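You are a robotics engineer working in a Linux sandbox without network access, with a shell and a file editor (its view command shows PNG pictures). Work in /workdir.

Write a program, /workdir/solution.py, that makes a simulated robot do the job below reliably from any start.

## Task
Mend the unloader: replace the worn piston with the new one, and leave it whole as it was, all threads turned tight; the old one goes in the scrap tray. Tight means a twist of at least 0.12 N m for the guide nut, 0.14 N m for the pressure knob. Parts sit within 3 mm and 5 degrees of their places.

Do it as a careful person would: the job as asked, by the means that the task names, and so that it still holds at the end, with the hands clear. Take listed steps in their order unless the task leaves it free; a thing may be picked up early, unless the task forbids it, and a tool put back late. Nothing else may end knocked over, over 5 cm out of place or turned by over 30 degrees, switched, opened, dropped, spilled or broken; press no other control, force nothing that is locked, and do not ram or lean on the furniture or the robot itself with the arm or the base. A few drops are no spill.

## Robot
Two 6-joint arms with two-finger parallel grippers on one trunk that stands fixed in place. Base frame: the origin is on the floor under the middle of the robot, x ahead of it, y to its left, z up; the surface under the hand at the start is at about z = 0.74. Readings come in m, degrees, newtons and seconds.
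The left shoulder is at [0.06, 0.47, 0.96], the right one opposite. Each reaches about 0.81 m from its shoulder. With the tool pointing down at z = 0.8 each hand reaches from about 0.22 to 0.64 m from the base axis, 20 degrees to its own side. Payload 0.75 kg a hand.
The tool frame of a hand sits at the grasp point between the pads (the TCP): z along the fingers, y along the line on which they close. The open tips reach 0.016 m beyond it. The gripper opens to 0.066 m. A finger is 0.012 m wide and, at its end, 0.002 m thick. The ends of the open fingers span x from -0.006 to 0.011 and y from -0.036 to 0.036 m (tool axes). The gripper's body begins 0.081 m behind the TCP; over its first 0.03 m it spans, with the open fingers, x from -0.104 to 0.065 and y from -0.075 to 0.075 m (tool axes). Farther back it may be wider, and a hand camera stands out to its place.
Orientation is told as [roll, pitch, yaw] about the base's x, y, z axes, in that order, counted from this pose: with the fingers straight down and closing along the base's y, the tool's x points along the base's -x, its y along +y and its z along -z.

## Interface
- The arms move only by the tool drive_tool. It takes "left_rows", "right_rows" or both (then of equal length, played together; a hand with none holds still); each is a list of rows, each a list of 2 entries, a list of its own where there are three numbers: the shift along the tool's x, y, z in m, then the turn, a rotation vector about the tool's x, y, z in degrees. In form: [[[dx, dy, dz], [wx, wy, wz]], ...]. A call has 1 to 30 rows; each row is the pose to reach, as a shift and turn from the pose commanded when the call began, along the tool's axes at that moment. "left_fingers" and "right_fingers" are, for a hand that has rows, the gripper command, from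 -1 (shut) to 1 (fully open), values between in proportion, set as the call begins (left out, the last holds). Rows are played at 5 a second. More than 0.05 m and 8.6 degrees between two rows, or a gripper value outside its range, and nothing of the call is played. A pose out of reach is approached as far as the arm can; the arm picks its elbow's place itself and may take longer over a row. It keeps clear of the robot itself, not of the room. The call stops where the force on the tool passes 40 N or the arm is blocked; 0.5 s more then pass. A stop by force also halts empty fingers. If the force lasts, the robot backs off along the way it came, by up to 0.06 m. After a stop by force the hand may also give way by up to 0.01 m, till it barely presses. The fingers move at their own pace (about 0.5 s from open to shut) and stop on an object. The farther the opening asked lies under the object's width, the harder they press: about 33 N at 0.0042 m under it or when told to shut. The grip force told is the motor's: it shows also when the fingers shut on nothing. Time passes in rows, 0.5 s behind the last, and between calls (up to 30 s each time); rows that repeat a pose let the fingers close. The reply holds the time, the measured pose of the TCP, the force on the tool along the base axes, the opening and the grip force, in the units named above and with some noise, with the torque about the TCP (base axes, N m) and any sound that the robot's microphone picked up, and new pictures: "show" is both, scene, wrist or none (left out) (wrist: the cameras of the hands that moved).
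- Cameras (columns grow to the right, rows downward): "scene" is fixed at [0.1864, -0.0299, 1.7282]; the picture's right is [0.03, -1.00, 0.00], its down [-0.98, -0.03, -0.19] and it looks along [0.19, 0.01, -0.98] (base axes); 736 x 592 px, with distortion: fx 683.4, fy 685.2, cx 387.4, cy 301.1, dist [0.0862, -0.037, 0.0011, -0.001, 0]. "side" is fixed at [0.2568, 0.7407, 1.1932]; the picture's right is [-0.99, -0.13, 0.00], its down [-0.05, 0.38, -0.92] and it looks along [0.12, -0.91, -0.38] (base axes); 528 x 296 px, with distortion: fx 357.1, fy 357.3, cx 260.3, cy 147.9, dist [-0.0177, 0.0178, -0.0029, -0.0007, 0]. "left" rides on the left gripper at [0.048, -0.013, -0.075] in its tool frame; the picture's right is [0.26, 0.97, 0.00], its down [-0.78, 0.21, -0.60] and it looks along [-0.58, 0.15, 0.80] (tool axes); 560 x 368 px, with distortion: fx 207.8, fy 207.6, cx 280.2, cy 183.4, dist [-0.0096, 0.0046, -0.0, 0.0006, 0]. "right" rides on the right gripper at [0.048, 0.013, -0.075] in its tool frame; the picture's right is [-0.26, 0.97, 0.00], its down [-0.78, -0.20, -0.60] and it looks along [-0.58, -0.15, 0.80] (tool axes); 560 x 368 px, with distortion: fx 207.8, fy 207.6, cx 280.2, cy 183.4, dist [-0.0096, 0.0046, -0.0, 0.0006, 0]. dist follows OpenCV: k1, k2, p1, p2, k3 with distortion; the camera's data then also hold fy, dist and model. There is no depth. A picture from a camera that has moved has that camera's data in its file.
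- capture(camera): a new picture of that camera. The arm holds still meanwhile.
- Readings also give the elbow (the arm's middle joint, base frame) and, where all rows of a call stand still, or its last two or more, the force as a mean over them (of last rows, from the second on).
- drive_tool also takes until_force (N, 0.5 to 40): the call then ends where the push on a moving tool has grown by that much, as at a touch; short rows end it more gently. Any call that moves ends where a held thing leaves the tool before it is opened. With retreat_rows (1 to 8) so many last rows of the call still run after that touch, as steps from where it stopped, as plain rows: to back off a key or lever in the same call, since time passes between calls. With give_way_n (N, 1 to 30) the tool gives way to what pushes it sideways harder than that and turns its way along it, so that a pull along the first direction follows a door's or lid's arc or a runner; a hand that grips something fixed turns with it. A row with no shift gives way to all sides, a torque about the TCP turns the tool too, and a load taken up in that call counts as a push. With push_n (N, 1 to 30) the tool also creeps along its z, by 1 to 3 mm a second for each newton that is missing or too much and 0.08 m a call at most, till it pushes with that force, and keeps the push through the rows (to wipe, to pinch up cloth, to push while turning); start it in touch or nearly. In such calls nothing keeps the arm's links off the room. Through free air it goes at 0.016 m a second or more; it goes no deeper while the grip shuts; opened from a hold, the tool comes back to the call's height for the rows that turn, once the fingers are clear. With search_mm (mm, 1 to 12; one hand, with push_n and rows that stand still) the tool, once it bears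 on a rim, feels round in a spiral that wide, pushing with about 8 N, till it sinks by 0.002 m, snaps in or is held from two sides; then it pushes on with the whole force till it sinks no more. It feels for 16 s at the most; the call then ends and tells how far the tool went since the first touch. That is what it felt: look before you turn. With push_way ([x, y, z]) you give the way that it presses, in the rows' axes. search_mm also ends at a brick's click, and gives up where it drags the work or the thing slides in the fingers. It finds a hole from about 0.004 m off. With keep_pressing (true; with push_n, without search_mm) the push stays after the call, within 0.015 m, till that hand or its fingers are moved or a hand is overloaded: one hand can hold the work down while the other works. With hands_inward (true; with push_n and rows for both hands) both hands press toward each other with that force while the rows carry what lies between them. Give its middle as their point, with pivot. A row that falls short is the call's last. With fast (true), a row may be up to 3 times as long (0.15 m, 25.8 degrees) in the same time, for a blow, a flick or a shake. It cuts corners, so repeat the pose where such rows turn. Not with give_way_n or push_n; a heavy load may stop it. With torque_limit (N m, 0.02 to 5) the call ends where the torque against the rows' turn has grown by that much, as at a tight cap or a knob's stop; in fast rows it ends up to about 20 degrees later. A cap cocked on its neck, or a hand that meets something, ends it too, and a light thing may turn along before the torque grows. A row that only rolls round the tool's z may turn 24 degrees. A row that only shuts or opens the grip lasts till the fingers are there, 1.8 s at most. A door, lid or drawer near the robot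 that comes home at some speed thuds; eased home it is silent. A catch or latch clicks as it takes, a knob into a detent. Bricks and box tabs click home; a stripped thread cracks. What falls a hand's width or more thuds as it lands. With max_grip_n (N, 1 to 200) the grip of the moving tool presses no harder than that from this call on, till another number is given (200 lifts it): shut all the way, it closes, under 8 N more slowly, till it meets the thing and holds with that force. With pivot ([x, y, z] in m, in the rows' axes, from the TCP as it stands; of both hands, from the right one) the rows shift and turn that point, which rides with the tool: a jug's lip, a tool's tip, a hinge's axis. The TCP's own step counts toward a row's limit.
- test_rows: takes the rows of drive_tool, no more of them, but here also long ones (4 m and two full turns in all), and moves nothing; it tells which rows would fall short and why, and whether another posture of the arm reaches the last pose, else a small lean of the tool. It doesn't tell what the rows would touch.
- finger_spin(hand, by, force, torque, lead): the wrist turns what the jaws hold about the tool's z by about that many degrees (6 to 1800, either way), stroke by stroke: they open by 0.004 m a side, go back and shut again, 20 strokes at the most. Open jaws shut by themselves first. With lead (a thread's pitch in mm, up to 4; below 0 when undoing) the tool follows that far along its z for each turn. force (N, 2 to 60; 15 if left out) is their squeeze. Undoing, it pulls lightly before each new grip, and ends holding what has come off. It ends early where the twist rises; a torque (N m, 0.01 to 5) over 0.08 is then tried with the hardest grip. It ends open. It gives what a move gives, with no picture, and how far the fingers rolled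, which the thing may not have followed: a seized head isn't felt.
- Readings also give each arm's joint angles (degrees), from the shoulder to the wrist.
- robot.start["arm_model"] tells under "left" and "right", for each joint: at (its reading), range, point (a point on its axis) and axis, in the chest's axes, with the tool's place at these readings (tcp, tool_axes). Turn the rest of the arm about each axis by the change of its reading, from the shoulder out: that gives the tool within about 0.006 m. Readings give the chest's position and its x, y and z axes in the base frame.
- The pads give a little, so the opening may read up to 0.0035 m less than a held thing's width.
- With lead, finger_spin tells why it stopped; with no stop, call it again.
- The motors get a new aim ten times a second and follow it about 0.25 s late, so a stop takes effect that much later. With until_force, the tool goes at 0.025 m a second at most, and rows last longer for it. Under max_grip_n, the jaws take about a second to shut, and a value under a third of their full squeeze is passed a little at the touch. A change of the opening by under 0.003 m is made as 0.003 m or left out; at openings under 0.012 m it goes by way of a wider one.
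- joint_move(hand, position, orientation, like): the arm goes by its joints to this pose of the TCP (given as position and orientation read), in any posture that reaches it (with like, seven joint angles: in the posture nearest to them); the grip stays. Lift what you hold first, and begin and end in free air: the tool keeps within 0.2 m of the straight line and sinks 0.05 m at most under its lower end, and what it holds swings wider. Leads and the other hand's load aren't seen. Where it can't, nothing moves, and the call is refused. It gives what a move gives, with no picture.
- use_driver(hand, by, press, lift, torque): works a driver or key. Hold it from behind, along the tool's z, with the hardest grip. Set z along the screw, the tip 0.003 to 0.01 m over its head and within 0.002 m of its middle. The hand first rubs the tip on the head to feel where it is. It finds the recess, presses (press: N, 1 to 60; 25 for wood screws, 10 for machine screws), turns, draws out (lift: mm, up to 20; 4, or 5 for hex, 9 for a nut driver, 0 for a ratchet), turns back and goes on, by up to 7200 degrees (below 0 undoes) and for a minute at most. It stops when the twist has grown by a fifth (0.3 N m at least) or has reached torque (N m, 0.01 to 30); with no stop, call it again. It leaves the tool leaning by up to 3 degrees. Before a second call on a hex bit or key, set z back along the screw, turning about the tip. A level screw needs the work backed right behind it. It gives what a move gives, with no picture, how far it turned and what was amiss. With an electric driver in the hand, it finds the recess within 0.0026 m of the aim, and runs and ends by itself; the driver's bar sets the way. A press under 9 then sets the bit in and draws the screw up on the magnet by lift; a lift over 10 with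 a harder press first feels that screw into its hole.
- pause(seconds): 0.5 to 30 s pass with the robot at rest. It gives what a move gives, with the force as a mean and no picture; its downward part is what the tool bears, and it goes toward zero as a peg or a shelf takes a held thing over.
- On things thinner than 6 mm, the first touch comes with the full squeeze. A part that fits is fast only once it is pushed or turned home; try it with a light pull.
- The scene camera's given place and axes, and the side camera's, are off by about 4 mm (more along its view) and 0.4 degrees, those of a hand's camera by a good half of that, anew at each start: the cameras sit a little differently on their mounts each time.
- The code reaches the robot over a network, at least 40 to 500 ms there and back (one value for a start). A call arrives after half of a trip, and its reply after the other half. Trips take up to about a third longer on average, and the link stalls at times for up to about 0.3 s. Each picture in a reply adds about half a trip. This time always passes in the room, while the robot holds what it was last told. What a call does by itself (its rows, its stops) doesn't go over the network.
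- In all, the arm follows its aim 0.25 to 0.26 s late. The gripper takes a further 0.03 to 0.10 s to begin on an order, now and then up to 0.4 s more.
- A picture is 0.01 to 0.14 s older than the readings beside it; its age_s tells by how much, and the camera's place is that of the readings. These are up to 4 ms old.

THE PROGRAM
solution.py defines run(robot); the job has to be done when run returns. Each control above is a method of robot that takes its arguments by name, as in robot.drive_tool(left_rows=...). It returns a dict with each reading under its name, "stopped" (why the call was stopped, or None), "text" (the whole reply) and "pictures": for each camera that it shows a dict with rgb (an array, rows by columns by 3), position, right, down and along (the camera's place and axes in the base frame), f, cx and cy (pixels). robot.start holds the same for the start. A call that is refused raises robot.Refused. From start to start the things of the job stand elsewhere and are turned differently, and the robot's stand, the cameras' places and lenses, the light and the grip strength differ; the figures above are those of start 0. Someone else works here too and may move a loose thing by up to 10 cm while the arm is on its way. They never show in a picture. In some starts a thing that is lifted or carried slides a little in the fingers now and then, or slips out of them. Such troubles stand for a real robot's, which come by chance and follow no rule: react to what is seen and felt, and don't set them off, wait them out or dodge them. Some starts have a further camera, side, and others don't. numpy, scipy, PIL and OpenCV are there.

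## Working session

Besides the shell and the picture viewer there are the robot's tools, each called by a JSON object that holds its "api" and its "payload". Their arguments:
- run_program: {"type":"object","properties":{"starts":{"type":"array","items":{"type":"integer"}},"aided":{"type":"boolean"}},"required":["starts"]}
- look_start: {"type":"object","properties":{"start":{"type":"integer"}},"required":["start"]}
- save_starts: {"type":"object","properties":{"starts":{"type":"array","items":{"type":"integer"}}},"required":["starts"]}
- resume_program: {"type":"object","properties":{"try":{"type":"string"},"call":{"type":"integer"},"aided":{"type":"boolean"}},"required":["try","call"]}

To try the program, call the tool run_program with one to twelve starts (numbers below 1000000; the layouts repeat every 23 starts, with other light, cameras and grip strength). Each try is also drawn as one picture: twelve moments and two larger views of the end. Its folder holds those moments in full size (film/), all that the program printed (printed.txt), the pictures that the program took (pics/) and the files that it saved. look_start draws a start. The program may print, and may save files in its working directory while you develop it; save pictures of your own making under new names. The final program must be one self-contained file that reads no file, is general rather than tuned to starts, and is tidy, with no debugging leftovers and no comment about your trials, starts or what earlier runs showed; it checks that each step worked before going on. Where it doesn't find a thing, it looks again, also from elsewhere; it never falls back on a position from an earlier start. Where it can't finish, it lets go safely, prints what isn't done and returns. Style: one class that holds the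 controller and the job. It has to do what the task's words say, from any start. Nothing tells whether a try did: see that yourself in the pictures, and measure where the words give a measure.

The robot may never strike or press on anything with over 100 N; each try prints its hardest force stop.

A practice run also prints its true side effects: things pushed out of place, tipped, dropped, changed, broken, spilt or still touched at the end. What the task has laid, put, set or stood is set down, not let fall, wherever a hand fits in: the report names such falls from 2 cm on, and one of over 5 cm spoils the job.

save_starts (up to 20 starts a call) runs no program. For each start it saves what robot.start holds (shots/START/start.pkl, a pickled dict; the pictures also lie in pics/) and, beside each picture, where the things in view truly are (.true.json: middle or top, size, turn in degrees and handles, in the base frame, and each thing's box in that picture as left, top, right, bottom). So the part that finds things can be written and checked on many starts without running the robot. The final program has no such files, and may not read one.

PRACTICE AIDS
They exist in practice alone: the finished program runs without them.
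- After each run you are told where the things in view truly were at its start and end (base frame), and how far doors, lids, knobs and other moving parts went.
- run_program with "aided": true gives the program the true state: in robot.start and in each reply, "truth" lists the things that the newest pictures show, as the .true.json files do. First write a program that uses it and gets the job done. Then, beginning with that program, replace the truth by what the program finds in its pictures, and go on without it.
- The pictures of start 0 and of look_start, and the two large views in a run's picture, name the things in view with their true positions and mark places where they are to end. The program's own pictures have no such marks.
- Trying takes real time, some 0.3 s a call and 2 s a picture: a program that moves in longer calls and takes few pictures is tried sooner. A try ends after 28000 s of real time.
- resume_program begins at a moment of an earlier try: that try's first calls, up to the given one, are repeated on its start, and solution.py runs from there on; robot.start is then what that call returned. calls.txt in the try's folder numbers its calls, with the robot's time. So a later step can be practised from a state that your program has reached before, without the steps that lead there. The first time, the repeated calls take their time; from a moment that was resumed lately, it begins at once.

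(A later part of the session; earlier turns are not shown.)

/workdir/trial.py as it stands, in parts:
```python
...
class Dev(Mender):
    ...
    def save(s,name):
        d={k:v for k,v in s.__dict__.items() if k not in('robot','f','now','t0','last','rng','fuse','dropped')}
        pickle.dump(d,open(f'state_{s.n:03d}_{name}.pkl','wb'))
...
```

View /workdir/runs/063_start3008/film.png

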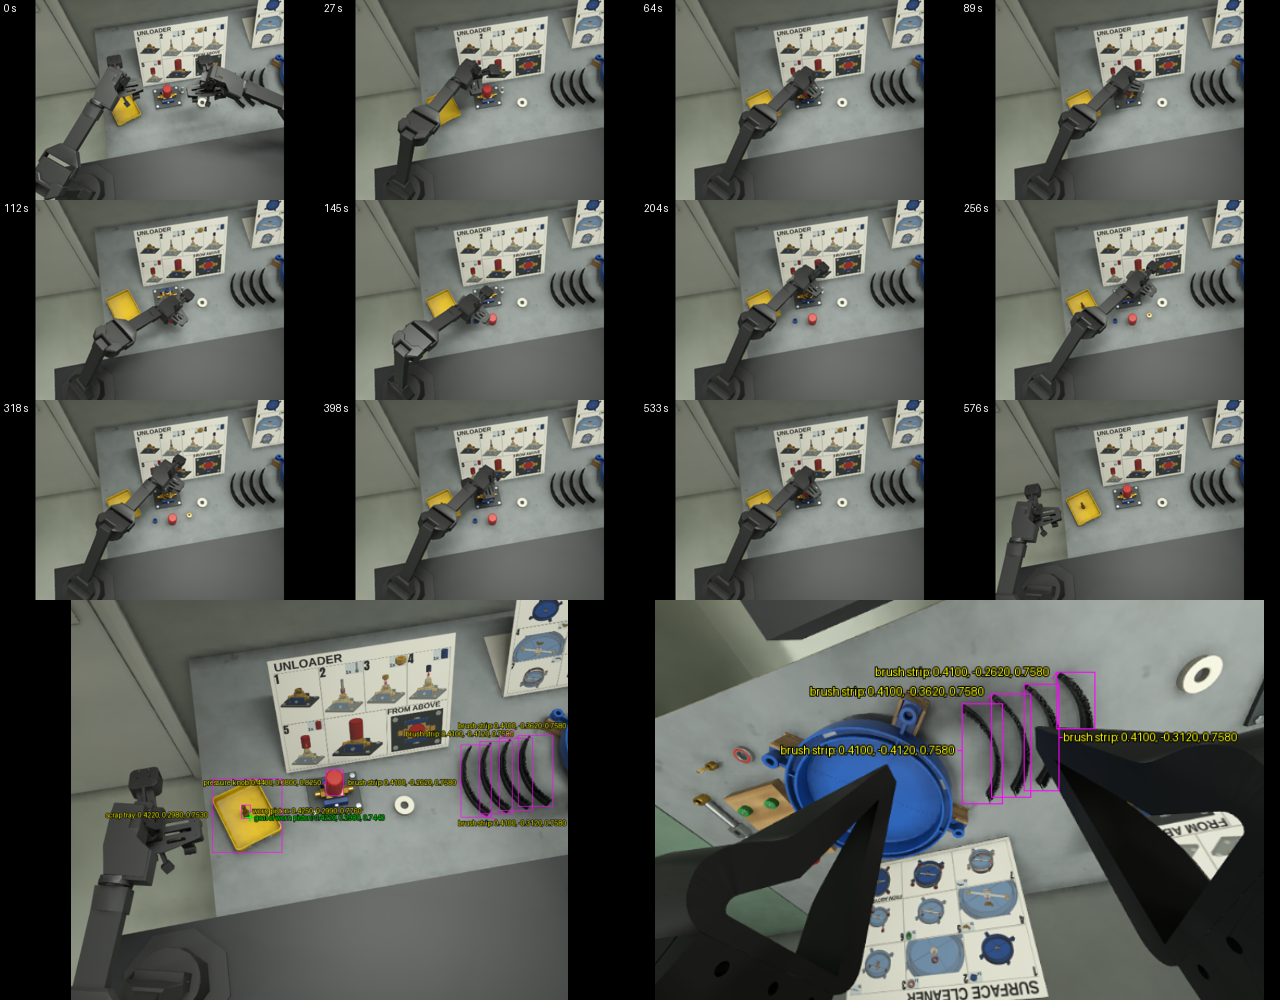

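```bash
cd /workdir && cat probe_undo.py | head -70; cat cx.sh; ls runs/063_start3008 runs/063_start3008/film; tail -n 25 runs/063_start3008/calls.txt | cut -c1-220; echo; tail -n 25 runs/063_start3011/calls.txt | cut -c1-220
```

```text
import sys
sys.path.insert(0,'/workdir')
from main import *
class Probe(Mender):
    def undo(s,part):
        s.approach_thread(part); s.regrip(part,0); s.set_fingers(0,200)
        s.send([s.arm.aim]*3); a0=s.angles()[5]; out=['rest %.2f'%s.twist()]
        for k in range(22):
            s.roll(-1.0*DEG); out.append('%.1f:%.2f'%((s.angles()[5]-a0)/DEG,s.twist()))
        for k in range(3):
            s.roll(-15*DEG); out.append('%.0f:%.2f'%((s.angles()[5]-a0)/DEG,s.twist()))
        print(part.name,' '.join(out)); s.follow_thread(part,s.angles()[5]-a0); s.unwind(part)
def run(robot):
    for c in ('left','right'): robot.start['pictures'][c]=robot.capture(camera=c)['pictures'][c]
    s=Probe(robot); s.new.place='valve'
    for s.hand in HANDS: s.arm.aim=s.angles(); s.set_fingers(0.066); s.send([s.arm.aim]*3); robot.start['pictures'][s.hand]=robot.capture(camera=s.hand)['pictures'][s.hand]
    s.prepare(); s.undo(s.knob); s.take_off(s.knob); s.take_off(s.spring); s.undo(s.nut); s.park()
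#!/bin/bash
# context: run pattern before after [max]
grep -v -E "shut [0-9]|settle \(|hardest at|!! (bring|fit_part|take_off|put|insert|travel|lift|pick|make_room)" runs/$1/dev.txt | grep -B$3 -A$4 -m${5:-1} -E "$2" | sed -E 's/ +/ /g; s/ Mz [-.0-9]+//; s/ Fz [-0-9]+//; s/\(the readings.*//; s/; the commanded.*//' | cut -c1-${6:-185}
runs/063_start3008:
calls.txt
film
film.png
pics
printed.txt
solution.py

runs/063_start3008/film:
00_0s.png
01_27s.png
02_64s.png
03_89s.png
04_112s.png
05_145s.png
06_204s.png
07_256s.png
08_318s.png
09_398s.png
10_533s.png
11_576s.png
311 534.1 s drive_tool
312 537.9 s drive_tool
313 538.9 s drive_tool
314 542.2 s drive_tool
315 543.6 s drive_tool
316 545.0 s drive_tool
317 549.6 s drive_tool
318 550.6 s drive_tool
319 553.9 s drive_tool
320 555.3 s drive_tool
321 556.7 s drive_tool
322 559.5 s drive_tool
323 560.7 s drive_tool
324 561.5 s drive_tool
325 562.4 s drive_tool
326 563.1 s drive_tool
327 563.9 s drive_tool
328 564.6 s drive_tool
329 565.4 s drive_tool
330 566.6 s drive_tool
331 567.5 s drive_tool
332 568.5 s drive_tool
333 570.7 s drive_tool
334 575.5 s drive_tool
335 575.5 s capture

286 555.9 s drive_tool
287 557.4 s drive_tool
288 562.9 s drive_tool
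289 564.9 s drive_tool
290 568.3 s drive_tool
291 569.8 s drive_tool
292 574.1 s drive_tool
293 576.1 s drive_tool
294 579.6 s drive_tool
295 581.1 s drive_tool
296 584.8 s drive_tool
297 586.2 s drive_tool
298 587.1 s drive_tool
299 588.0 s drive_tool
300 588.9 s drive_tool
301 589.8 s drive_tool
302 590.7 s drive_tool
303 591.6 s drive_tool
304 592.5 s drive_tool
305 593.8 s drive_tool
306 594.9 s drive_tool
307 595.8 s drive_tool
308 597.9 s drive_tool
309 603.2 s drive_tool
310 603.4 s capture
```

```bash
cd /workdir && cp probe_undo.py solution.py && ls runs/063_start3008/pics | grep png | tr '\n' ' '; echo; awk '{ if ($4!=p) print; p=$4 }' runs/063_start3008/calls.txt | tr '\n' ';' | cut -c1-3000
```

```text
000_left.png 000_right.png 000_scene.png 000_side.png 004_scene.png 007_left.png 009_left.png 012_left.png 014_left.png 017_left.png 019_left.png 067_left.png 071_left.png 083_left.png 085_left.png 090_left.png 136_left.png 140_left.png 151_left.png 153_left.png 157_left.png 158_left.png 164_left.png 169_left.png 171_left.png 173_left.png 175_left.png 180_left.png 185_left.png 192_left.png 194_left.png 197_left.png 199_left.png 217_left.png 224_left.png 226_left.png 230_left.png 233_left.png 271_scene.png 293_left.png 296_left.png 298_left.png 301_left.png 303_left.png 318_left.png 323_left.png 325_left.png 328_left.png 330_left.png 380_scene.png 
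1 3.4 s drive_tool;3 7.8 s capture;4 18.7 s drive_tool;5 18.7 s capture;6 21.9 s drive_tool;7 22.0 s capture;8 26.9 s drive_tool;9 26.9 s capture;10 30.2 s drive_tool;11 30.3 s capture;12 32.9 s drive_tool;13 33.0 s capture;14 35.6 s drive_tool;15 35.7 s capture;16 39.3 s drive_tool;51 106.4 s capture;52 110.2 s drive_tool;54 112.1 s capture;55 114.2 s drive_tool;64 129.5 s capture;65 131.3 s drive_tool;66 131.4 s capture;67 133.2 s drive_tool;70 137.7 s capture;71 140.1 s drive_tool;109 210.8 s capture;110 214.0 s drive_tool;112 215.9 s capture;113 218.3 s drive_tool;122 233.5 s capture;123 236.7 s drive_tool;124 236.7 s capture;125 240.4 s drive_tool;127 242.2 s capture;129 244.4 s drive_tool;134 253.0 s capture;135 256.0 s drive_tool;138 258.3 s capture;139 260.6 s drive_tool;140 260.7 s capture;141 263.2 s drive_tool;142 263.3 s capture;143 265.3 s drive_tool;144 265.3 s capture;145 268.0 s drive_tool;148 272.8 s capture;149 275.4 s drive_tool;153 279.9 s capture;154 282.7 s drive_tool;159 287.8 s capture;160 290.3 s drive_tool;161 290.3 s capture;162 292.9 s drive_tool;164 295.2 s capture;165 297.5 s drive_tool;166 297.6 s capture;167 299.5 s drive_tool;182 322.3 s capture;183 325.1 s drive_tool;189 331.6 s capture;190 334.2 s drive_tool;191 334.2 s capture;192 336.7 s drive_tool;194 339.4 s capture;195 341.2 s drive_tool;197 343.0 s capture;198 344.7 s drive_tool;232 408.4 s capture;233 413.4 s drive_tool;253 439.4 s capture;254 442.1 s drive_tool;256 443.7 s capture;257 446.1 s drive_tool;258 446.2 s capture;259 448.5 s drive_tool;261 451.1 s capture;262 453.0 s drive_tool;263 453.0 s capture;264 454.7 s drive_tool;277 473.4 s capture;278 476.8 s drive_tool;281 479.7 s capture;282 482.3 s drive_tool;283 482.4 s capture;284 484.5 s drive_tool;286 486.9 s capture;287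 489.6 s drive_tool;288 489.7 s capture;289 492.0 s drive_tool;335 575.5 s capture;
```

{"api": "resume_program", "payload": {"try": "063_start3008", "call": 335, "aided": true}}

```text
start 3008: the program ran to its end; ended at 776 s after 149 calls; force stops 0; side effects: none; picture: runs/064_start3008/film.png
truly, at the start (base frame, m): new piston middle [0.454, 0.001, 0.772], turned 120.0 degrees; pressure knob middle [0.44, 0.08, 0.825], turned -90.0 degrees; scrap tray top [0.422, 0.298, 0.744], turned -72.0 degrees; piston collar middle [0.38, -0.085, 0.747], turned -90.0 degrees; scrap tray middle [0.422, 0.298, 0.753], turned -72.0 degrees; brush strip middle [0.41, -0.262, 0.758], turned 0.0 degrees; leaflet middle [0.615, -0.023, 0.873], turned -90.0 degrees; brush strip middle [0.41, -0.312, 0.758], turned 0.0 degrees
truly, at the end (base frame, m): new piston middle [0.44, 0.08, 0.812], turned 123.0 degrees; valve spring middle [0.33, -0.007, 0.756], turned -110.0 degrees; guide nut middle [0.44, 0.08, 0.811], turned 114.0 degrees; pressure knob middle [0.314, 0.078, 0.773], turned -60.0 degrees; worn piston middle [0.425, 0.299, 0.776], turned -69.0 degrees; scrap tray top [0.422, 0.298, 0.744], turned -72.0 degrees; brush strip middle [0.41, -0.412, 0.758], turned 0.0 degrees; brush strip middle [0.41, -0.362, 0.758], turned 0.0 degrees; brush strip middle [0.41, -0.312, 0.758], turned 0.0 degrees; scrap tray middle [0.422, 0.298, 0.753], turned -72.0 degrees; brush strip middle [0.41, -0.262, 0.758], turned 0.0 degrees
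pressure knob rest -0.01 -0.0:-0.12 -0.1:-0.30 -0.7:-0.27 -1.7:-0.31 -2.9:-0.31 -4.0:-0.29 -5.1:-0.28 -6.1:-0.26 -7.3:-0.26 -7.9:-0.25 -9.5:-0.21 -10.5:-0.19 -11.6:-0.25 -12.6:-0.20 -13.4:-0.21 -14.7:-0.23 -15.6:-0.17 -16.9:-0.17 -18.1:-0.18 -18.7:-0.17 -19.9:-0.18 -21.0:-0.15 -36:-0.07 -51:-0.07 -66:-0.02
guide nut rest -0.16 0.0:-0.31 -1.0:-0.27 -1.9:-0.27 -2.9:-0.22 -3.8:-0.25 -4.9:-0.22 -6.2:-0.23 -7.2:-0.23 -8.4:-0.16 -9.1:-0.28 -10.6:-0.21 -11.4:-0.21 -12.2:-0.16 -13.2:-0.14 -14.6:-0.15 -15.7:-0.14 -16.4:-0.18 -17.7:-0.12 -18.9:-0.07 -20.0:-0.11 -21.1:-0.06 -21.9:-0.10 -38:0.02 -52:-0.02 -67:-0.05
```

{"api": "resume_program", "payload": {"try": "063_start3011", "call": 310, "aided": true}}

```text
start 3011: the program ran to its end; ended at 835 s after 151 calls; force stops 0; side effects: none; picture: runs/065_start3011/film.png
truly, at the start (base frame, m): new piston middle [0.357, 0.105, 0.772], turned -93.0 degrees; pressure knob middle [0.49, 0.08, 0.825], turned -90.0 degrees; scrap tray top [0.438, 0.274, 0.744], turned -91.0 degrees; piston collar middle [0.43, -0.085, 0.747], turned -90.0 degrees; scrap tray middle [0.438, 0.274, 0.753], turned -91.0 degrees; brush strip middle [0.46, -0.262, 0.758], turned 0.0 degrees; brush strip middle [0.46, -0.312, 0.758], turned 0.0 degrees; brush strip middle [0.46, -0.362, 0.758], turned 0.0 degrees; leaflet middle [0.739, 0.038, 0.873], turned -76.0 degrees
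truly, at the end (base frame, m): new piston middle [0.49, 0.08, 0.812], turned -83.0 degrees; valve spring middle [0.378, -0.001, 0.756], turned -102.0 degrees; guide nut middle [0.49, 0.08, 0.811], turned 114.0 degrees; pressure knob middle [0.364, 0.08, 0.773], turned -58.0 degrees; worn piston middle [0.437, 0.275, 0.776], turned -76.0 degrees; scrap tray top [0.438, 0.274, 0.744], turned -91.0 degrees; brush strip middle [0.46, -0.412, 0.758], turned 0.0 degrees; brush strip middle [0.46, -0.362, 0.758], turned 0.0 degrees; brush strip middle [0.46, -0.312, 0.758], turned 0.0 degrees; scrap tray middle [0.438, 0.274, 0.753], turned -91.0 degrees; brush strip middle [0.46, -0.262, 0.758], turned 0.0 degrees
pressure knob rest 0.00 -0.0:-0.17 -0.1:-0.21 -1.0:-0.26 -1.7:-0.27 -2.8:-0.28 -4.0:-0.26 -5.2:-0.26 -5.7:-0.27 -6.8:-0.28 -7.9:-0.26 -9.0:-0.30 -10.2:-0.25 -11.2:-0.26 -12.0:-0.25 -13.2:-0.22 -14.2:-0.20 -15.3:-0.24 -16.5:-0.20 -17.5:-0.16 -18.6:-0.17 -19.7:-0.15 -20.6:-0.15 -36:-0.03 -51:-0.04 -66:-0.06
guide nut rest -0.10 0.0:-0.20 -0.5:-0.27 -1.4:-0.25 -2.4:-0.26 -3.4:-0.26 -4.5:-0.26 -5.5:-0.26 -6.4:-0.19 -7.7:-0.23 -8.8:-0.22 -9.7:-0.20 -11.1:-0.19 -12.0:-0.17 -12.8:-0.21 -14.1:-0.16 -15.3:-0.15 -16.2:-0.13 -17.2:-0.13 -18.6:-0.11 -19.5:-0.11 -20.3:-0.08 -21.4:-0.10 -37:-0.04 -51:-0.05 -67:-0.05
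```

```bash
cd /workdir && cp main.py solution.py
```

```text
(no output)
```

```bash
cd /workdir && cat dev_solution.py; wc -l trial.py; sed -n 1,120p trial.py
```

```text
import sys
sys.path.insert(0,'/workdir')
from trial import run
121 trial.py
"""dev wrapper: logs, truth, state saving"""
import sys, pickle, time, functools, traceback, os
import numpy as np, cv2
import main
from main import *
np.set_printoptions(precision=1,suppress=True,linewidth=220)
class Proxy:
    def __init__(s,robot,dev): s.r=robot; s.d=dev; s.start=robot.start; s.Refused=robot.Refused
    def __getattr__(s,name):
        f=getattr(s.r,name)
        def g(**k):
            try: r=f(**k)
            except s.Refused as e:
                s.d.log('REFUSED',e,str(k)[:300]); raise
            finally: s.d.n+=1
            if r.get('truth'): s.d.truth=r['truth']
            extra=[l for l in r['text'].split('\n') if l.strip() and not l.startswith(('left_','right_','time','chest','taken','left joints','right joints','stops so far'))]
            if extra: s.d.log('   >>',name,' | '.join(extra)[:230])
            return r
        return g
CONFIG=dict(drop=0.0,most=99,only='',seed=0)
class Dev(Mender):
    def __init__(s,robot):
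        s.f=open('dev.txt','w',buffering=1); s.n=0; s.t0=time.time(); s.truth=robot.start.get('truth') or []; s.level=0; s.nv=0
        super().__init__(Proxy(robot,s))
        s.rng=np.random.default_rng(int(np.abs(robot.start['left_position']).sum()*1e4)+CONFIG['seed']); robot.start.setdefault('pictures',{}); [robot.start['pictures'].setdefault(k,None) for k in ('scene','left','right')]; s.fuse=None; s.dropped=set()
    def pick(s,part,move):
        key=(part.name,s.new.place=='valve'); s.fuse=None
        if key not in s.dropped and len(s.dropped)<CONFIG['most'] and CONFIG['only'] in part.name and s.rng.random()<CONFIG['drop']:
            s.fuse=s.rng.uniform(.02,.24); s.key=key
        return super().pick(part,move)
    def play(s,poses,free=True,opening=None):
        if s.held and s.fuse is not None:
            at=s.pose()
            for k,p in enumerate(poses):
                s.fuse-=norm(gap(p,at)[:3]); at=p
                if s.fuse<0:
                    s.fuse=None; s.dropped.add(s.key); part=s.held
                    if not s.over_valve(p) and (p@s.hold)[2,3]>TABLE+.03: p=p@frame(axes=spin(np.r_[s.rng.normal(0,7*DEG,2),0]))
                    Mender.play(s,poses[:k]+line(poses[k-1] if k else s.pose(),p,.03),free,opening)
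                    s.log('## DROP',part.name,'foot',s.rel((s.pose()@s.hold)[:3,3]))
                    s.set_fingers(part.width+.012); s.set_fingers(0); return
        return super().play(poses,free,opening)
    def set_fingers(s,opening,squeeze=200):
        super().set_fingers(opening,squeeze)
        if opening==0: s.log('shut %.1f/%.0fN z %.1f'%(s.opening()*1000,s.now[s.hand+'_grip_force'],s.rel(s.pose()[:3,3])[2]))
    def overview(s,hand,*a):
        v=super().overview(hand,*a); s.log('overview',s.where()); return v
    def map_table(s):
        super().map_table()
        if s.overviews: s.save('map')
    def log(s,*a): print(f'[{s.n} {s.now["time"]:.0f}s]'+' '*s.level,*a,file=s.f)
    def rel(s,p): return (np.array(p)-(s.valve[:3,3] if s.valve is not None else 0))*1000
    def where(s):
        T=s.pose(); h=s.hand
        return 'tcp %s tilt %s yaw %.0f j6 %.0f el %.0f open %.1f/%.0fN Fz %.0f Mz %.2f'%(s.rel(T[:3,3]),np.degrees(T[:2,2]),np.degrees(heading(T)),s.now[h+'_joint angles'][6]*s.arm.signs[5],s.now[h+'_joint angles'][3],s.opening()*1000,s.now[h+'_grip_force'],s.now[h+'_wrist_force'][2],s.twist())
    def true(s,name):
        for t in s.truth:
            if 'centre' in t and name.split()[-1] in t['name'] and (name.split()[0] in t['name'] or 'piston' not in name) and 'collar' not in t['name']:
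                return '%s yaw %s tilt %s z %s'%((np.array(t['centre'][:2])-s.v0)*1000,t['yaw'],t['tilt'],(np.array(t['foot_top_z'])-TABLE)*1000)
    def prepare(s):
        super().prepare()
    def survey(s):
        super().survey()
        if not hasattr(s,'v0'):
            k=[t for t in s.truth if t['name']=='pressure knob']; s.v0=np.array(k[0]['centre'][:2]) if k else s.valve[:2,3]
        s.log('survey tray',s.rel(s.tray[:3,3])[:2],'true',(s.true('scrap tray') or '')[:14],'; '.join(p.name[:4]+s.true(p.name) for p in s.parts if s.true(p.name) and p.place!='valve'))
    def look(s,camera=None,without=None):
        v=super().look(camera,without); s.nv+=1; s.last=v
        d={k:x for k,x in vars(v).items() if k not in('tones','colour')}
        pickle.dump(dict(view=d,valve=s.valve,tray=s.tray,hand=s.hand,opening=s.opening(),truth=s.truth,parts=[(p.name,p.place,p.pose,s.hold) for p in s.parts]),open(f'view_{s.n:03d}.pkl','wb'))
        return v
    def save(s,name):
        d={k:v for k,v in s.__dict__.items() if k not in('robot','f','now','t0','last','rng','fuse','dropped')}
        pickle.dump(d,open(f'state_{s.n:03d}_{name}.pkl','wb'))
    def load(s,path):
        s.__dict__.update(pickle.load(open(path,'rb'))); s.level=0
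        fresh=Mender(s.robot)
        for p,q in zip(s.parts,fresh.parts):
            for k,x in vars(q).items():
                if k not in ('place','pose','turned','missed') or not hasattr(p,k): setattr(p,k,x)
        for k,x in vars(fresh).items(): s.__dict__.setdefault(k,x)
        s.overviews=s.overviews or []
        if s.marks is None: s.marks=np.zeros(CELLS,bool)
        for a in s.arms.values():
            if isinstance(a.fingers,tuple): a.fingers=Record(error=a.fingers[0],weight=a.fingers[1],share=.8)
def show(x):
    if isinstance(x,Record):
        if hasattr(x,'name'): return x.name
        if hasattr(x,'grasp'): return '%s lean %.0f>%.0f yaw %.0f %s %s'%(x.hand,np.degrees(np.arccos(-x.grasp[2,2])),np.degrees(x.lean),np.degrees(heading(x.grasp)),x.place,x.pose[:3,3]*1000)
        if hasattr(x,'share'): return 'fit n%d %.2f x%s'%(x.count,x.share,x.x*[1e3,1e3,1e3,57.3,57.3,57.3])
    if isinstance(x,np.ndarray): return str(x[:3,3]*1000) if x.shape==(4,4) else str(x*1000)
    if isinstance(x,(float,np.floating)): return '%.4f'%x
    if isinstance(x,tuple): return '('+' '.join(show(y) for y in x)+')'
    return str(x)[:40]
def traced(name,before=False,saving=False):
    f=getattr(Dev,name)
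    def g(s,*a,**k):
        if saving and s.level<=saving-1: s.save(name+'_'+(a[0].name.replace(' ','') if a else ''))
        if before: s.log('>',name,*[show(x) for x in a],'real %.0f'%(time.time()-s.t0))
        s.level+=1; n0=s.n
        try: r=f(s,*a,**k)
        except Exception as e: s.level-=1; s.log('!!',name,repr(e),s.where()); raise
        s.level-=1
        part=a[0] if a and isinstance(a[0],Record) and hasattr(a[0],'name') else s.held
        extra=''
        if name in('locate','check_hold','search','examine'):
            pose=s.pose()@s.hold if s.held else part.pose
            extra='est %s yaw %.0f tilt %.1f true %s'%(s.rel(pose[:3,3]),np.degrees(heading(pose)),np.degrees(np.arccos(np.clip(pose[2,2],-1,1))),s.true(part.name))
        s.log(name,'(%d)'%(s.n-n0),'' if r is None else '= '+show(r),extra or s.where())
        return r
    setattr(Dev,name,g)
for n in ('take_off','fit_part','bring'): traced(n,True,1)
for n in ('inspect',): traced(n,True,1)
for n in ('make_room','plan','pick','put','sink','locate','check_hold','search','examine','lift','sight_valve','regrip','tighten','screw_on','unscrew','check_tray','insert','settle','travel'): 
    if hasattr(Mender,n): traced(n)
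def run(robot):
    s=Dev(robot)
    try: s.mend()
    except Exception: s.log(traceback.format_exc()); raise
```

```bash
cd /workdir && sed -n 196,256p runs/063_start3008/calls.txt | awk '{printf "%s:%s ", $1, $2}'; echo; python3 -c "
from PIL import Image
a=[Image.open('runs/063_start3008/'+p).convert('RGB') for p in ('pics/233_left.png','pics/271_scene.png','film/09_398s.png')]
print([i.size for i in a])
W=sum(i.size[0] for i in a); H=max(i.size[1] for i in a)
o=Image.new('RGB',(W,H)); x=0
for i in a: o.paste(i,(x,0)); x+=i.size[0]
o.save('v/a.jpg',quality=90)"
```

```text
196:342.9 197:343.0 198:344.7 199:346.1 200:347.5 201:348.8 202:350.2 203:351.6 204:353.5 205:355.3 206:357.0 207:358.8 208:360.6 209:361.5 210:363.5 211:364.4 212:365.8 213:366.6 214:368.3 215:369.9 216:372.9 217:373.8 218:377.1 219:378.6 220:381.8 221:382.8 222:385.9 223:387.3 224:392.4 225:393.4 226:396.6 227:398.0 228:401.0 229:401.8 230:403.6 231:408.4 232:408.4 233:413.4 234:414.8 235:415.6 236:417.3 237:418.7 238:420.1 239:421.4 240:422.8 241:424.2 242:425.7 243:426.6 244:427.9 245:428.6 246:429.4 247:430.5 248:431.5 249:432.7 250:434.7 251:437.6 252:439.4 253:439.4 254:442.1 255:443.6 256:443.7 
[(560, 368), (736, 592), (640, 400)]
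```

View /workdir/v/a.jpg

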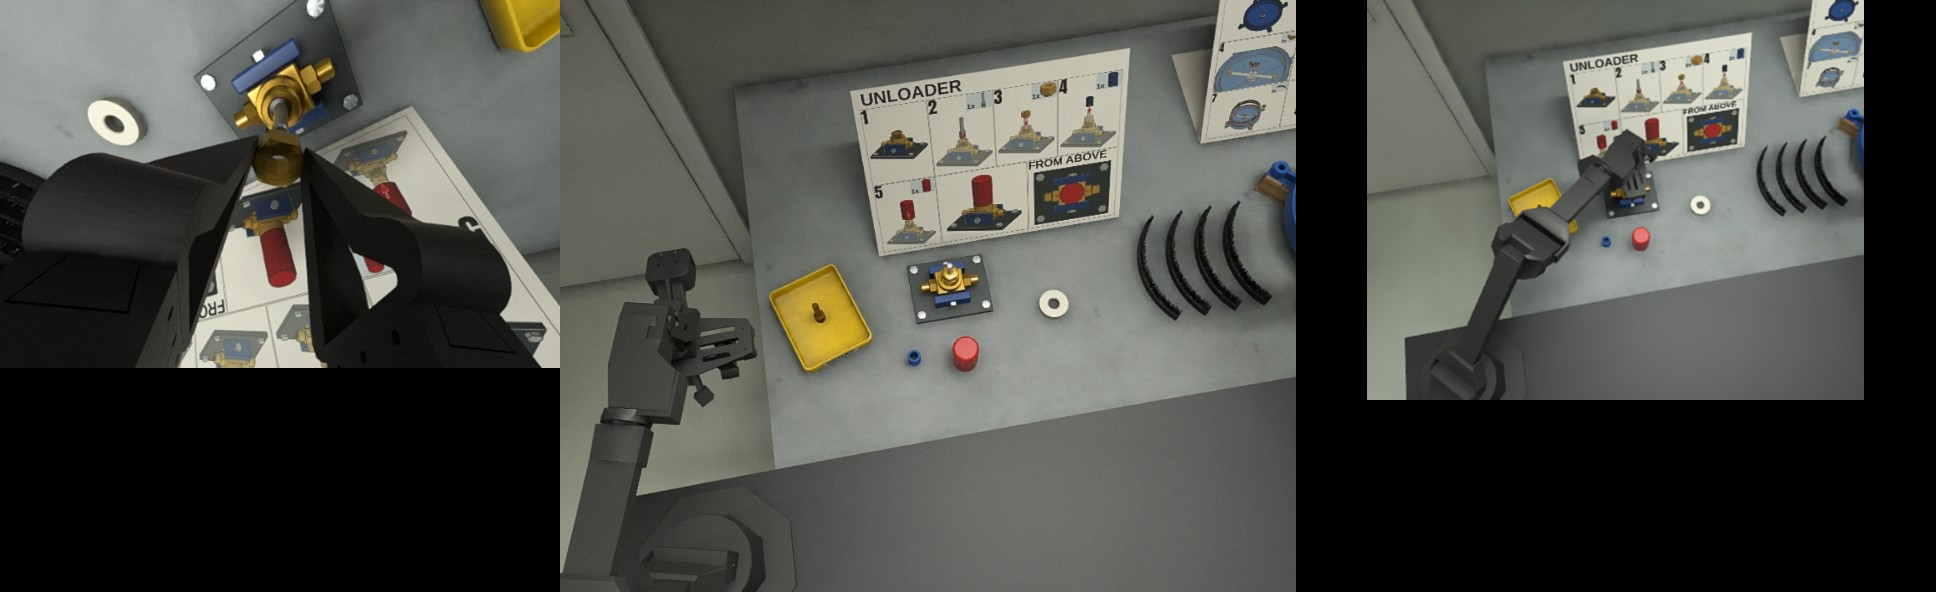

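```bash
cd /workdir && cp dev_solution.py solution.py && grep -n "CONFIG=" trial.py
```

```text
21:CONFIG=dict(drop=0.0,most=99,only='',seed=0)
```

{"api": "run_program", "payload": {"starts": [3008], "aided": true}}

```text
start 3008: the program ran to its end; ended at 549 s after 322 calls; force stops 0; side effects: none; picture: runs/066_start3008/film.png
truly, at the start (base frame, m): new piston middle [0.454, 0.001, 0.772], turned 120.0 degrees; pressure knob middle [0.44, 0.08, 0.825], turned -90.0 degrees; scrap tray top [0.422, 0.298, 0.744], turned -72.0 degrees; piston collar middle [0.38, -0.085, 0.747], turned -90.0 degrees; scrap tray middle [0.422, 0.298, 0.753], turned -72.0 degrees; brush strip middle [0.41, -0.262, 0.758], turned 0.0 degrees; leaflet middle [0.615, -0.023, 0.873], turned -90.0 degrees; brush strip middle [0.41, -0.312, 0.758], turned 0.0 degrees
truly, at the end (base frame, m): valve spring middle [0.44, 0.079, 0.835], turned -92.0 degrees; guide nut middle [0.44, 0.08, 0.811], turned 44.0 degrees; pressure knob middle [0.44, 0.08, 0.825], turned 95.0 degrees; worn piston middle [0.426, 0.299, 0.776], turned -69.0 degrees; scrap tray top [0.422, 0.298, 0.744], turned -72.0 degrees; brush strip middle [0.41, -0.412, 0.758], turned 0.0 degrees; brush strip middle [0.41, -0.362, 0.758], turned 0.0 degrees; brush strip middle [0.41, -0.312, 0.758], turned 0.0 degrees; brush strip middle [0.41, -0.262, 0.758], turned 0.0 degrees; scrap tray middle [0.422, 0.298, 0.753], turned -72.0 degrees
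Trouble: the fingers came off the guide nut.
The unloader is mended.
```

```bash
cd /workdir && cp main.py solution.py && R=$(ls runs | grep start3008 | tail -1) && echo $R && grep -A70 "> fit_part guide nut" runs/$R/dev.txt | grep -v "hardest at" | sed -E 's/ +/ /g' | cut -c1-200 | tail -45
```

```text
066_start3008
[244 423s] check_hold (1) est [ 1.6 0.6 113.7] yaw -45 tilt 0.2 true [2. 0.] yaw -92.0 tilt 0 z [116. 148.]
[250 431s] settle (6) tcp [ 0.4 0.2 132.7] tilt [-0.1 0. ] yaw -45 j6 2 el 58 open 19.9/13N Fz 0 Mz -0.02
[253 436s] sink (3) = -0.0003 tcp [ 0.1 -0.6 101.8] tilt [ 0.2 -0.3] yaw -45 j6 2 el 61 open 19.9/13N Fz -0 Mz 0.00
[253 436s] insert (14) = True tcp [ 0.1 -0.6 101.8] tilt [ 0.2 -0.3] yaw -45 j6 2 el 61 open 19.9/13N Fz -0 Mz 0.00
[255 439s] shut 19.9/12N z 103.1
[256 440s] put (17) tcp [ 0.8 -1.5 103.2] tilt [ 0.3 -0.4] yaw -45 j6 2 el 61 open 35.1/0N Fz 1 Mz -0.02
[256 440s] bring (26) tcp [ 0.8 -1.5 103.2] tilt [ 0.3 -0.4] yaw -45 j6 2 el 61 open 35.1/0N Fz 1 Mz -0.02
[256 440s] fit_part (26) tcp [ 0.8 -1.5 103.2] tilt [ 0.3 -0.4] yaw -45 j6 2 el 61 open 35.1/0N Fz 1 Mz -0.02
[256 440s] > fit_part pressure knob real 612
[256 440s] > bring pressure knob valve real 612
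[256 440s] plan (0) = left lean 0>0 yaw -56 valve [443.1 84.3 798. ] tcp [ 0.8 -1.5 103.2] tilt [ 0.3 -0.4] yaw -45 j6 2 el 61 open 35.1/0N Fz 1 Mz -0.02
[258 444s] travel (2) tcp [-127.7 0.5 94.4] tilt [0.1 0.1] yaw -57 j6 2 el 90 open 55.0/0N Fz -1 Mz 0.01
[259 444s] locate (1) est [-125.8 -2.1 -0. ] yaw -0 tilt 0.0 true [-126. -2.] yaw 99.0 tilt 0 z [ 0. 66.]
[259 444s] plan (0) = left lean 0>0 yaw -56 valve [443.1 84.3 798. ] tcp [-127.7 0.5 94.4] tilt [0.1 0.1] yaw -57 j6 2 el 90 open 55.0/0N Fz -1 Mz 0.01
[260 447s] travel (1) tcp [-124.8 -4.2 27.5] tilt [ 0.3 -0.4] yaw -56 j6 2 el 90 open 55.0/0N Fz 0 Mz 0.01
[262 450s] settle (2) tcp [-125.6 -2.4 22.8] tilt [ 0.1 -0. ] yaw -57 j6 2 el 90 open 55.0/0N Fz -0 Mz -0.05
[263 452s] shut 39.7/33N z 22.8
[264 452s] check_hold (1) est [-126.7 -1.3 -0.5] yaw -57 tilt 0.1 true [-126. -2.] yaw 99.0 tilt 0 z [ 0. 66.]
[266 454s] check_hold (1) est [-127.3 -0.5 26.2] yaw -56 tilt 0.2 true [-127. -1.] yaw 99.0 tilt 0 z [26. 93.]
[266 454s] lift (2) tcp [-126. -1.9 49.4] tilt [0. 0.1] yaw -56 j6 2 el 90 open 39.7/33N Fz -2 Mz 0.02
[266 454s] pick (7) tcp [-126. -1.9 49.4] tilt [0. 0.1] yaw -56 j6 2 el 90 open 39.7/33N Fz -2 Mz 0.02
[268 459s] travel (2) tcp [-49.8 -1.9 143.8] tilt [-0.1 -0.3] yaw -45 j6 -2 el 71 open 39.7/33N Fz 1 Mz 0.01
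[269 459s] check_hold (1) est [-51.4 -1.2 120.4] yaw -45 tilt 0.1 true [-50. -2.] yaw 110.0 tilt 0 z [121. 187.]
[270 461s] travel (1) tcp [ 2.7 0.1 146.9] tilt [-0.1 -0.1] yaw -45 j6 2 el 56 open 39.7/33N Fz -1 Mz -0.02
[271 461s] check_hold (1) est [ 0.9 1.1 123.5] yaw -45 tilt 0.4 true [2. 0.] yaw 111.0 tilt 0 z [125. 191.]
[273 465s] settle (2) tcp [ 1.8 -0.9 139.7] tilt [-0. -0.5] yaw -45 j6 2 el 58 open 39.7/33N Fz -1 Mz 0.02
[278 474s] sink (5) = -0.0002 tcp [ 1.7 -0.8 81.3] tilt [ 0.1 -0.6] yaw -45 j6 2 el 62 open 39.7/33N Fz 9 Mz 0.01
[278 474s] insert (12) = True tcp [ 1.7 -0.8 81.3] tilt [ 0.1 -0.6] yaw -45 j6 2 el 62 open 39.7/33N Fz 9 Mz 0.01
[280 476s] shut 39.9/13N z 80.9
[281 478s] put (15) tcp [ 1.8 -1.7 81.6] tilt [ 0.2 -0.6] yaw -45 j6 2 el 62 open 55.0/0N Fz 1 Mz -0.05
[281 478s] bring (25) tcp [ 1.8 -1.7 81.6] tilt [ 0.2 -0.6] yaw -45 j6 2 el 62 open 55.0/0N Fz 1 Mz -0.05
[282 479s] travel (1) tcp [ 1. 0.1 80.4] tilt [0.2 0. ] yaw -45 j6 2 el 62 open 55.0/0N Fz -0 Mz -0.02
[284 482s] settle (0) tcp [ 0.4 -0.3 79.9] tilt [ 0.1 -0.1] yaw 121 j6 -165 el 62 open 55.0/0N Fz -1 Mz -0.01
[285 483s] shut 39.5/18N z 81.1
[285 483s] regrip (3) tcp [-0. 0.1 81.1] tilt [-0.1 0.1] yaw 122 j6 -165 el 62 open 39.5/18N Fz -1 Mz -0.05
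[288 493s] settle (0) tcp [ 0.2 -0.2 79.2] tilt [ 0. -0.] yaw 121 j6 -164 el 62 open 56.3/0N Fz -1 Mz -0.03
[289 494s] shut 39.5/18N z 79.3
[289 494s] regrip (3) tcp [ 0.3 0.2 79.3] tilt [0. 0.1] yaw 121 j6 -165 el 62 open 39.5/18N Fz 0 Mz -0.01
[292 502s] settle (0) tcp [-0. -0.8 78.9] tilt [-0.1 -0.1] yaw 121 j6 -164 el 62 open 56.5/0N Fz -0 Mz 0.04
[293 504s] shut 39.7/18N z 79.9
[293 504s] regrip (3) tcp [ 0.1 0.3 79.9] tilt [-0.1 0.2] yaw 121 j6 -165 el 62 open 39.7/18N Fz 2 Mz -0.02
[297 515s] settle (1) tcp [ 0. -0.7 77.9] tilt [ 0. -0.1] yaw 121 j6 -164 el 62 open 56.7/0N Fz -0 Mz -0.02
[298 516s] shut 39.7/18N z 77.8
[298 516s] regrip (4) tcp [ 0.5 -0.4 77.8] tilt [-0. -0.2] yaw 121 j6 -164 el 62 open 39.7/18N Fz 0 Mz 0.03
[301 525s] settle (0) tcp [-0.1 0. 75.7] tilt [-0.2 -0.1] yaw 121 j6 -164 el 62 open 56.7/0N Fz -1 Mz -0.03
```

```bash
cd /workdir && grep -B32 -A22 "came off" runs/066_start3008/dev.txt | sed -E 's/ +/ /g' | cut -c1-260 | head -70
```

```text
[168 299s] plan (0) = left lean 0>0 yaw -63 valve [443.1 84.3 805. ] tcp [-114.4 -83.7 45.5] tilt [0. 0.2] yaw -60 j6 2 el 64 open 43.0/0N Fz 0 Mz 0.04
[169 302s] travel (1) tcp [-114. -85. 22.1] tilt [-0.2 0.2] yaw -63 j6 4 el 63 open 43.0/0N Fz 2 Mz 0.03
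[169 302s] settle (0) tcp [-114. -85. 22.1] tilt [-0.2 0.2] yaw -63 j6 4 el 63 open 43.0/0N Fz 2 Mz 0.03
[170 303s] shut 23.1/33N z 21.4
[171 303s] check_hold (1) est [-114.7 -83.9 -0.1] yaw -63 tilt 0.0 true [-114. -85.] yaw 28.0 tilt 0 z [ 0. 17.]
[173 306s] check_hold (1) est [-113.9 -83.8 25.8] yaw -63 tilt 0.3 true [-113. -85.] yaw 28.0 tilt 0 z [26. 43.]
[173 306s] lift (2) tcp [-112.6 -85.4 47.5] tilt [ 0.2 -0.2] yaw -63 j6 5 el 63 open 23.1/33N Fz -2 Mz 0.02
[173 306s] pick (5) tcp [-112.6 -85.4 47.5] tilt [ 0.2 -0.2] yaw -63 j6 5 el 63 open 23.1/33N Fz -2 Mz 0.02
[175 310s] travel (2) tcp [-32.2 -24.4 135.7] tilt [-0.3 0. ] yaw -45 j6 -2 el 60 open 23.1/33N Fz -0 Mz 0.00
[176 310s] check_hold (1) est [-34.1 -23.1 114.3] yaw -45 tilt 0.3 true [-33. -24.] yaw 45.0 tilt 0 z [114. 131.]
[177 313s] travel (1) tcp [ 2.8 -0.4 141.4] tilt [ 0.1 -0.3] yaw -45 j6 2 el 57 open 23.1/33N Fz -1 Mz 0.01
[178 313s] check_hold (1) est [ 1.2 0.7 119.9] yaw -45 tilt 0.3 true [2. 0.] yaw 45.0 tilt 0 z [120. 137.]
[181 317s] settle (3) tcp [ 1.3 -1.2 130.2] tilt [-0.2 0.1] yaw -45 j6 2 el 58 open 23.1/33N Fz -2 Mz 0.01
[186 326s] sink (5) = 0.0004 tcp [ 1.3 -0.7 86.9] tilt [ 0.1 -0. ] yaw -45 j6 2 el 61 open 23.1/33N Fz 3 Mz -0.01
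[186 326s] insert (13) = True tcp [ 1.3 -0.7 86.9] tilt [ 0.1 -0. ] yaw -45 j6 2 el 61 open 23.1/33N Fz 3 Mz -0.01
[188 329s] shut 23.5/12N z 87.0
[189 330s] put (16) tcp [ 2.1 -3.1 86.9] tilt [ 0.6 -0.3] yaw -45 j6 2 el 61 open 42.4/0N Fz 1 Mz 0.00
[189 330s] bring (25) tcp [ 2.1 -3.1 86.9] tilt [ 0.6 -0.3] yaw -45 j6 2 el 61 open 42.4/0N Fz 1 Mz 0.00
[190 331s] travel (1) tcp [-1.1 -1.4 86.1] tilt [-0.2 0.1] yaw -45 j6 2 el 62 open 39.5/0N Fz -0 Mz 0.04
[195 338s] settle (3) tcp [-0.5 -0.2 88.9] tilt [-0.1 -0.1] yaw 74 j6 -118 el 62 open 39.5/0N Fz 0 Mz 0.00
[196 339s] shut 23.3/19N z 86.9
[196 339s] regrip (6) tcp [-0.5 -0.4 86.9] tilt [ 0. -0.3] yaw 74 j6 -118 el 62 open 23.3/19N Fz -0 Mz 0.04
[199 348s] settle (0) tcp [-0.2 0.7 87.4] tilt [-0.1 0.1] yaw 91 j6 -135 el 62 open 40.3/0N Fz -1 Mz 0.00
[200 349s] shut 23.3/19N z 87.5
[200 349s] regrip (3) tcp [ 0. 0.6 87.5] tilt [-0.1 0.1] yaw 92 j6 -135 el 62 open 23.3/19N Fz 0 Mz -0.02
[203 358s] settle (0) tcp [-0.5 0.6 87.8] tilt [-0.1 0.2] yaw 92 j6 -135 el 62 open 40.3/0N Fz -1 Mz -0.01
[204 359s] shut 23.3/18N z 87.8
[204 359s] regrip (3) tcp [-0.1 0.5 87.8] tilt [-0. 0.1] yaw 92 j6 -135 el 62 open 23.3/18N Fz 3 Mz 0.01
[209 370s] settle (2) tcp [ 0. -0.8 86.8] tilt [ 0.1 -0.2] yaw 91 j6 -134 el 62 open 40.3/0N Fz -0 Mz -0.01
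[210 371s] shut 23.5/18N z 86.3
[210 371s] regrip (5) tcp [-0.1 -1.3 86.3] tilt [ 0.2 -0.3] yaw 91 j6 -134 el 62 open 23.5/18N Fz -0 Mz 0.07
[211 371s] >> drive_tool stopped in row 11 (left hand): the torque grew by the amount asked; the commanded pose is now the measured one
[211 374s] !! screw_on LookupError('the fingers came off the guide nut') tcp [ 1.3 5.9 85.5] tilt [-0.6 0.6] yaw -106 j6 63 el 62 open 23.7/15N Fz 3 Mz -0.14
[211 374s] !! fit_part LookupError('the fingers came off the guide nut') tcp [ 1.3 5.9 85.5] tilt [-0.6 0.6] yaw -106 j6 63 el 62 open 23.7/15N Fz 3 Mz -0.14
[214 382s] travel (2) tcp [-168.6 333.2 308.8] tilt [ 0.5 -1.1] yaw 0 j6 -12 el 118 open 40.5/0N Fz -1 Mz -0.03
[215 382s] survey tray [-15.9 219. ] true [-18. 218.] ya pres[-126. -2.] yaw 99.0 tilt 0 z [ 0. 66.]; spri[-112. 78.] yaw -96.0 tilt 0 z [ 0. 32.]; worn[-14. 219.] yaw -69.0 tilt 0 z [ 4. 68.]
[215 382s] > fit_part guide nut real 518
[217 388s] travel (2) tcp [ 0.4 -0.6 82.5] tilt [-0.1 0.1] yaw -46 j6 2 el 62 open 40.5/0N Fz 0 Mz 0.02
[222 395s] settle (3) tcp [ 0.1 0.1 84.2] tilt [-0.2 0.2] yaw 74 j6 -117 el 62 open 40.5/0N Fz -2 Mz 0.02
[223 396s] shut 23.3/18N z 84.3
[223 396s] regrip (6) tcp [-0. 0.2 84.3] tilt [-0.2 0.2] yaw 74 j6 -117 el 62 open 23.3/18N Fz -1 Mz -0.02
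[224 396s] >> drive_tool stopped in row 2 (left hand): the torque grew by the amount asked; the commanded pose is now the measured one
[225 398s] shut 23.1/32N z 84.8
[228 401s] tighten (4) = True tcp [-1.1 -2.7 84.8] tilt [-0.1 -0.3] yaw 70 j6 -113 el 62 open 23.3/32N Fz -0 Mz 0.41
[230 403s] screw_on (15) = True tcp [-0.8 -0.4 84.8] tilt [-0.1 0.2] yaw 8 j6 -51 el 62 open 40.3/0N Fz -0 Mz 0.03
[230 403s] fit_part (15) tcp [-0.8 -0.4 84.8] tilt [-0.1 0.2] yaw 8 j6 -51 el 62 open 40.3/0N Fz -0 Mz 0.03
[230 403s] > fit_part spring real 548
[230 403s] > bring spring valve real 548
[230 403s] plan (0) = left lean 0>0 yaw -49 valve [443.1 84.3 819. ] tcp [-0.8 -0.4 84.8] tilt [-0.1 0.2] yaw 8 j6 -51 el 62 open 40.3/0N Fz -0 Mz 0.03
[233 409s] travel (3) tcp [-110.6 76.5 63.2] tilt [0.2 0. ] yaw -49 j6 2 el 105 open 35.3/0N Fz 0 Mz -0.02
[234 409s] locate (1) est [-111.9 77.9 -0. ] yaw -0 tilt 0.0 true [-112. 78.] yaw -96.0 tilt 0 z [ 0. 32.]
[234 409s] plan (0) = left lean 0>0 yaw -49 valve [443.1 84.3 819. ] tcp [-110.6 76.5 63.2] tilt [0.2 0. ] yaw -49 j6 2 el 105 open 35.3/0N Fz 0 Mz -0.02
[235 412s] travel (1) tcp [-112.2 77.8 21.1] tilt [ 0.1 -0. ] yaw -49 j6 2 el 106 open 35.3/0N Fz 1 Mz -0.01
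[235 412s] settle (0) tcp [-112.2 77.8 21.1] tilt [ 0.1 -0. ] yaw -49 j6 2 el 106 open 35.3/0N Fz 1 Mz -0.01
[236 413s] shut 19.9/12N z 21.6
[237 413s] check_hold (1) est [-112.7 77.7 -0.2] yaw -49 tilt 0.2 true [-112. 77.] yaw -96.0 tilt 0 z [ 0. 32.]
```

```bash
cd /workdir && cmp main.py solution.py && echo same
```

```text
same
```

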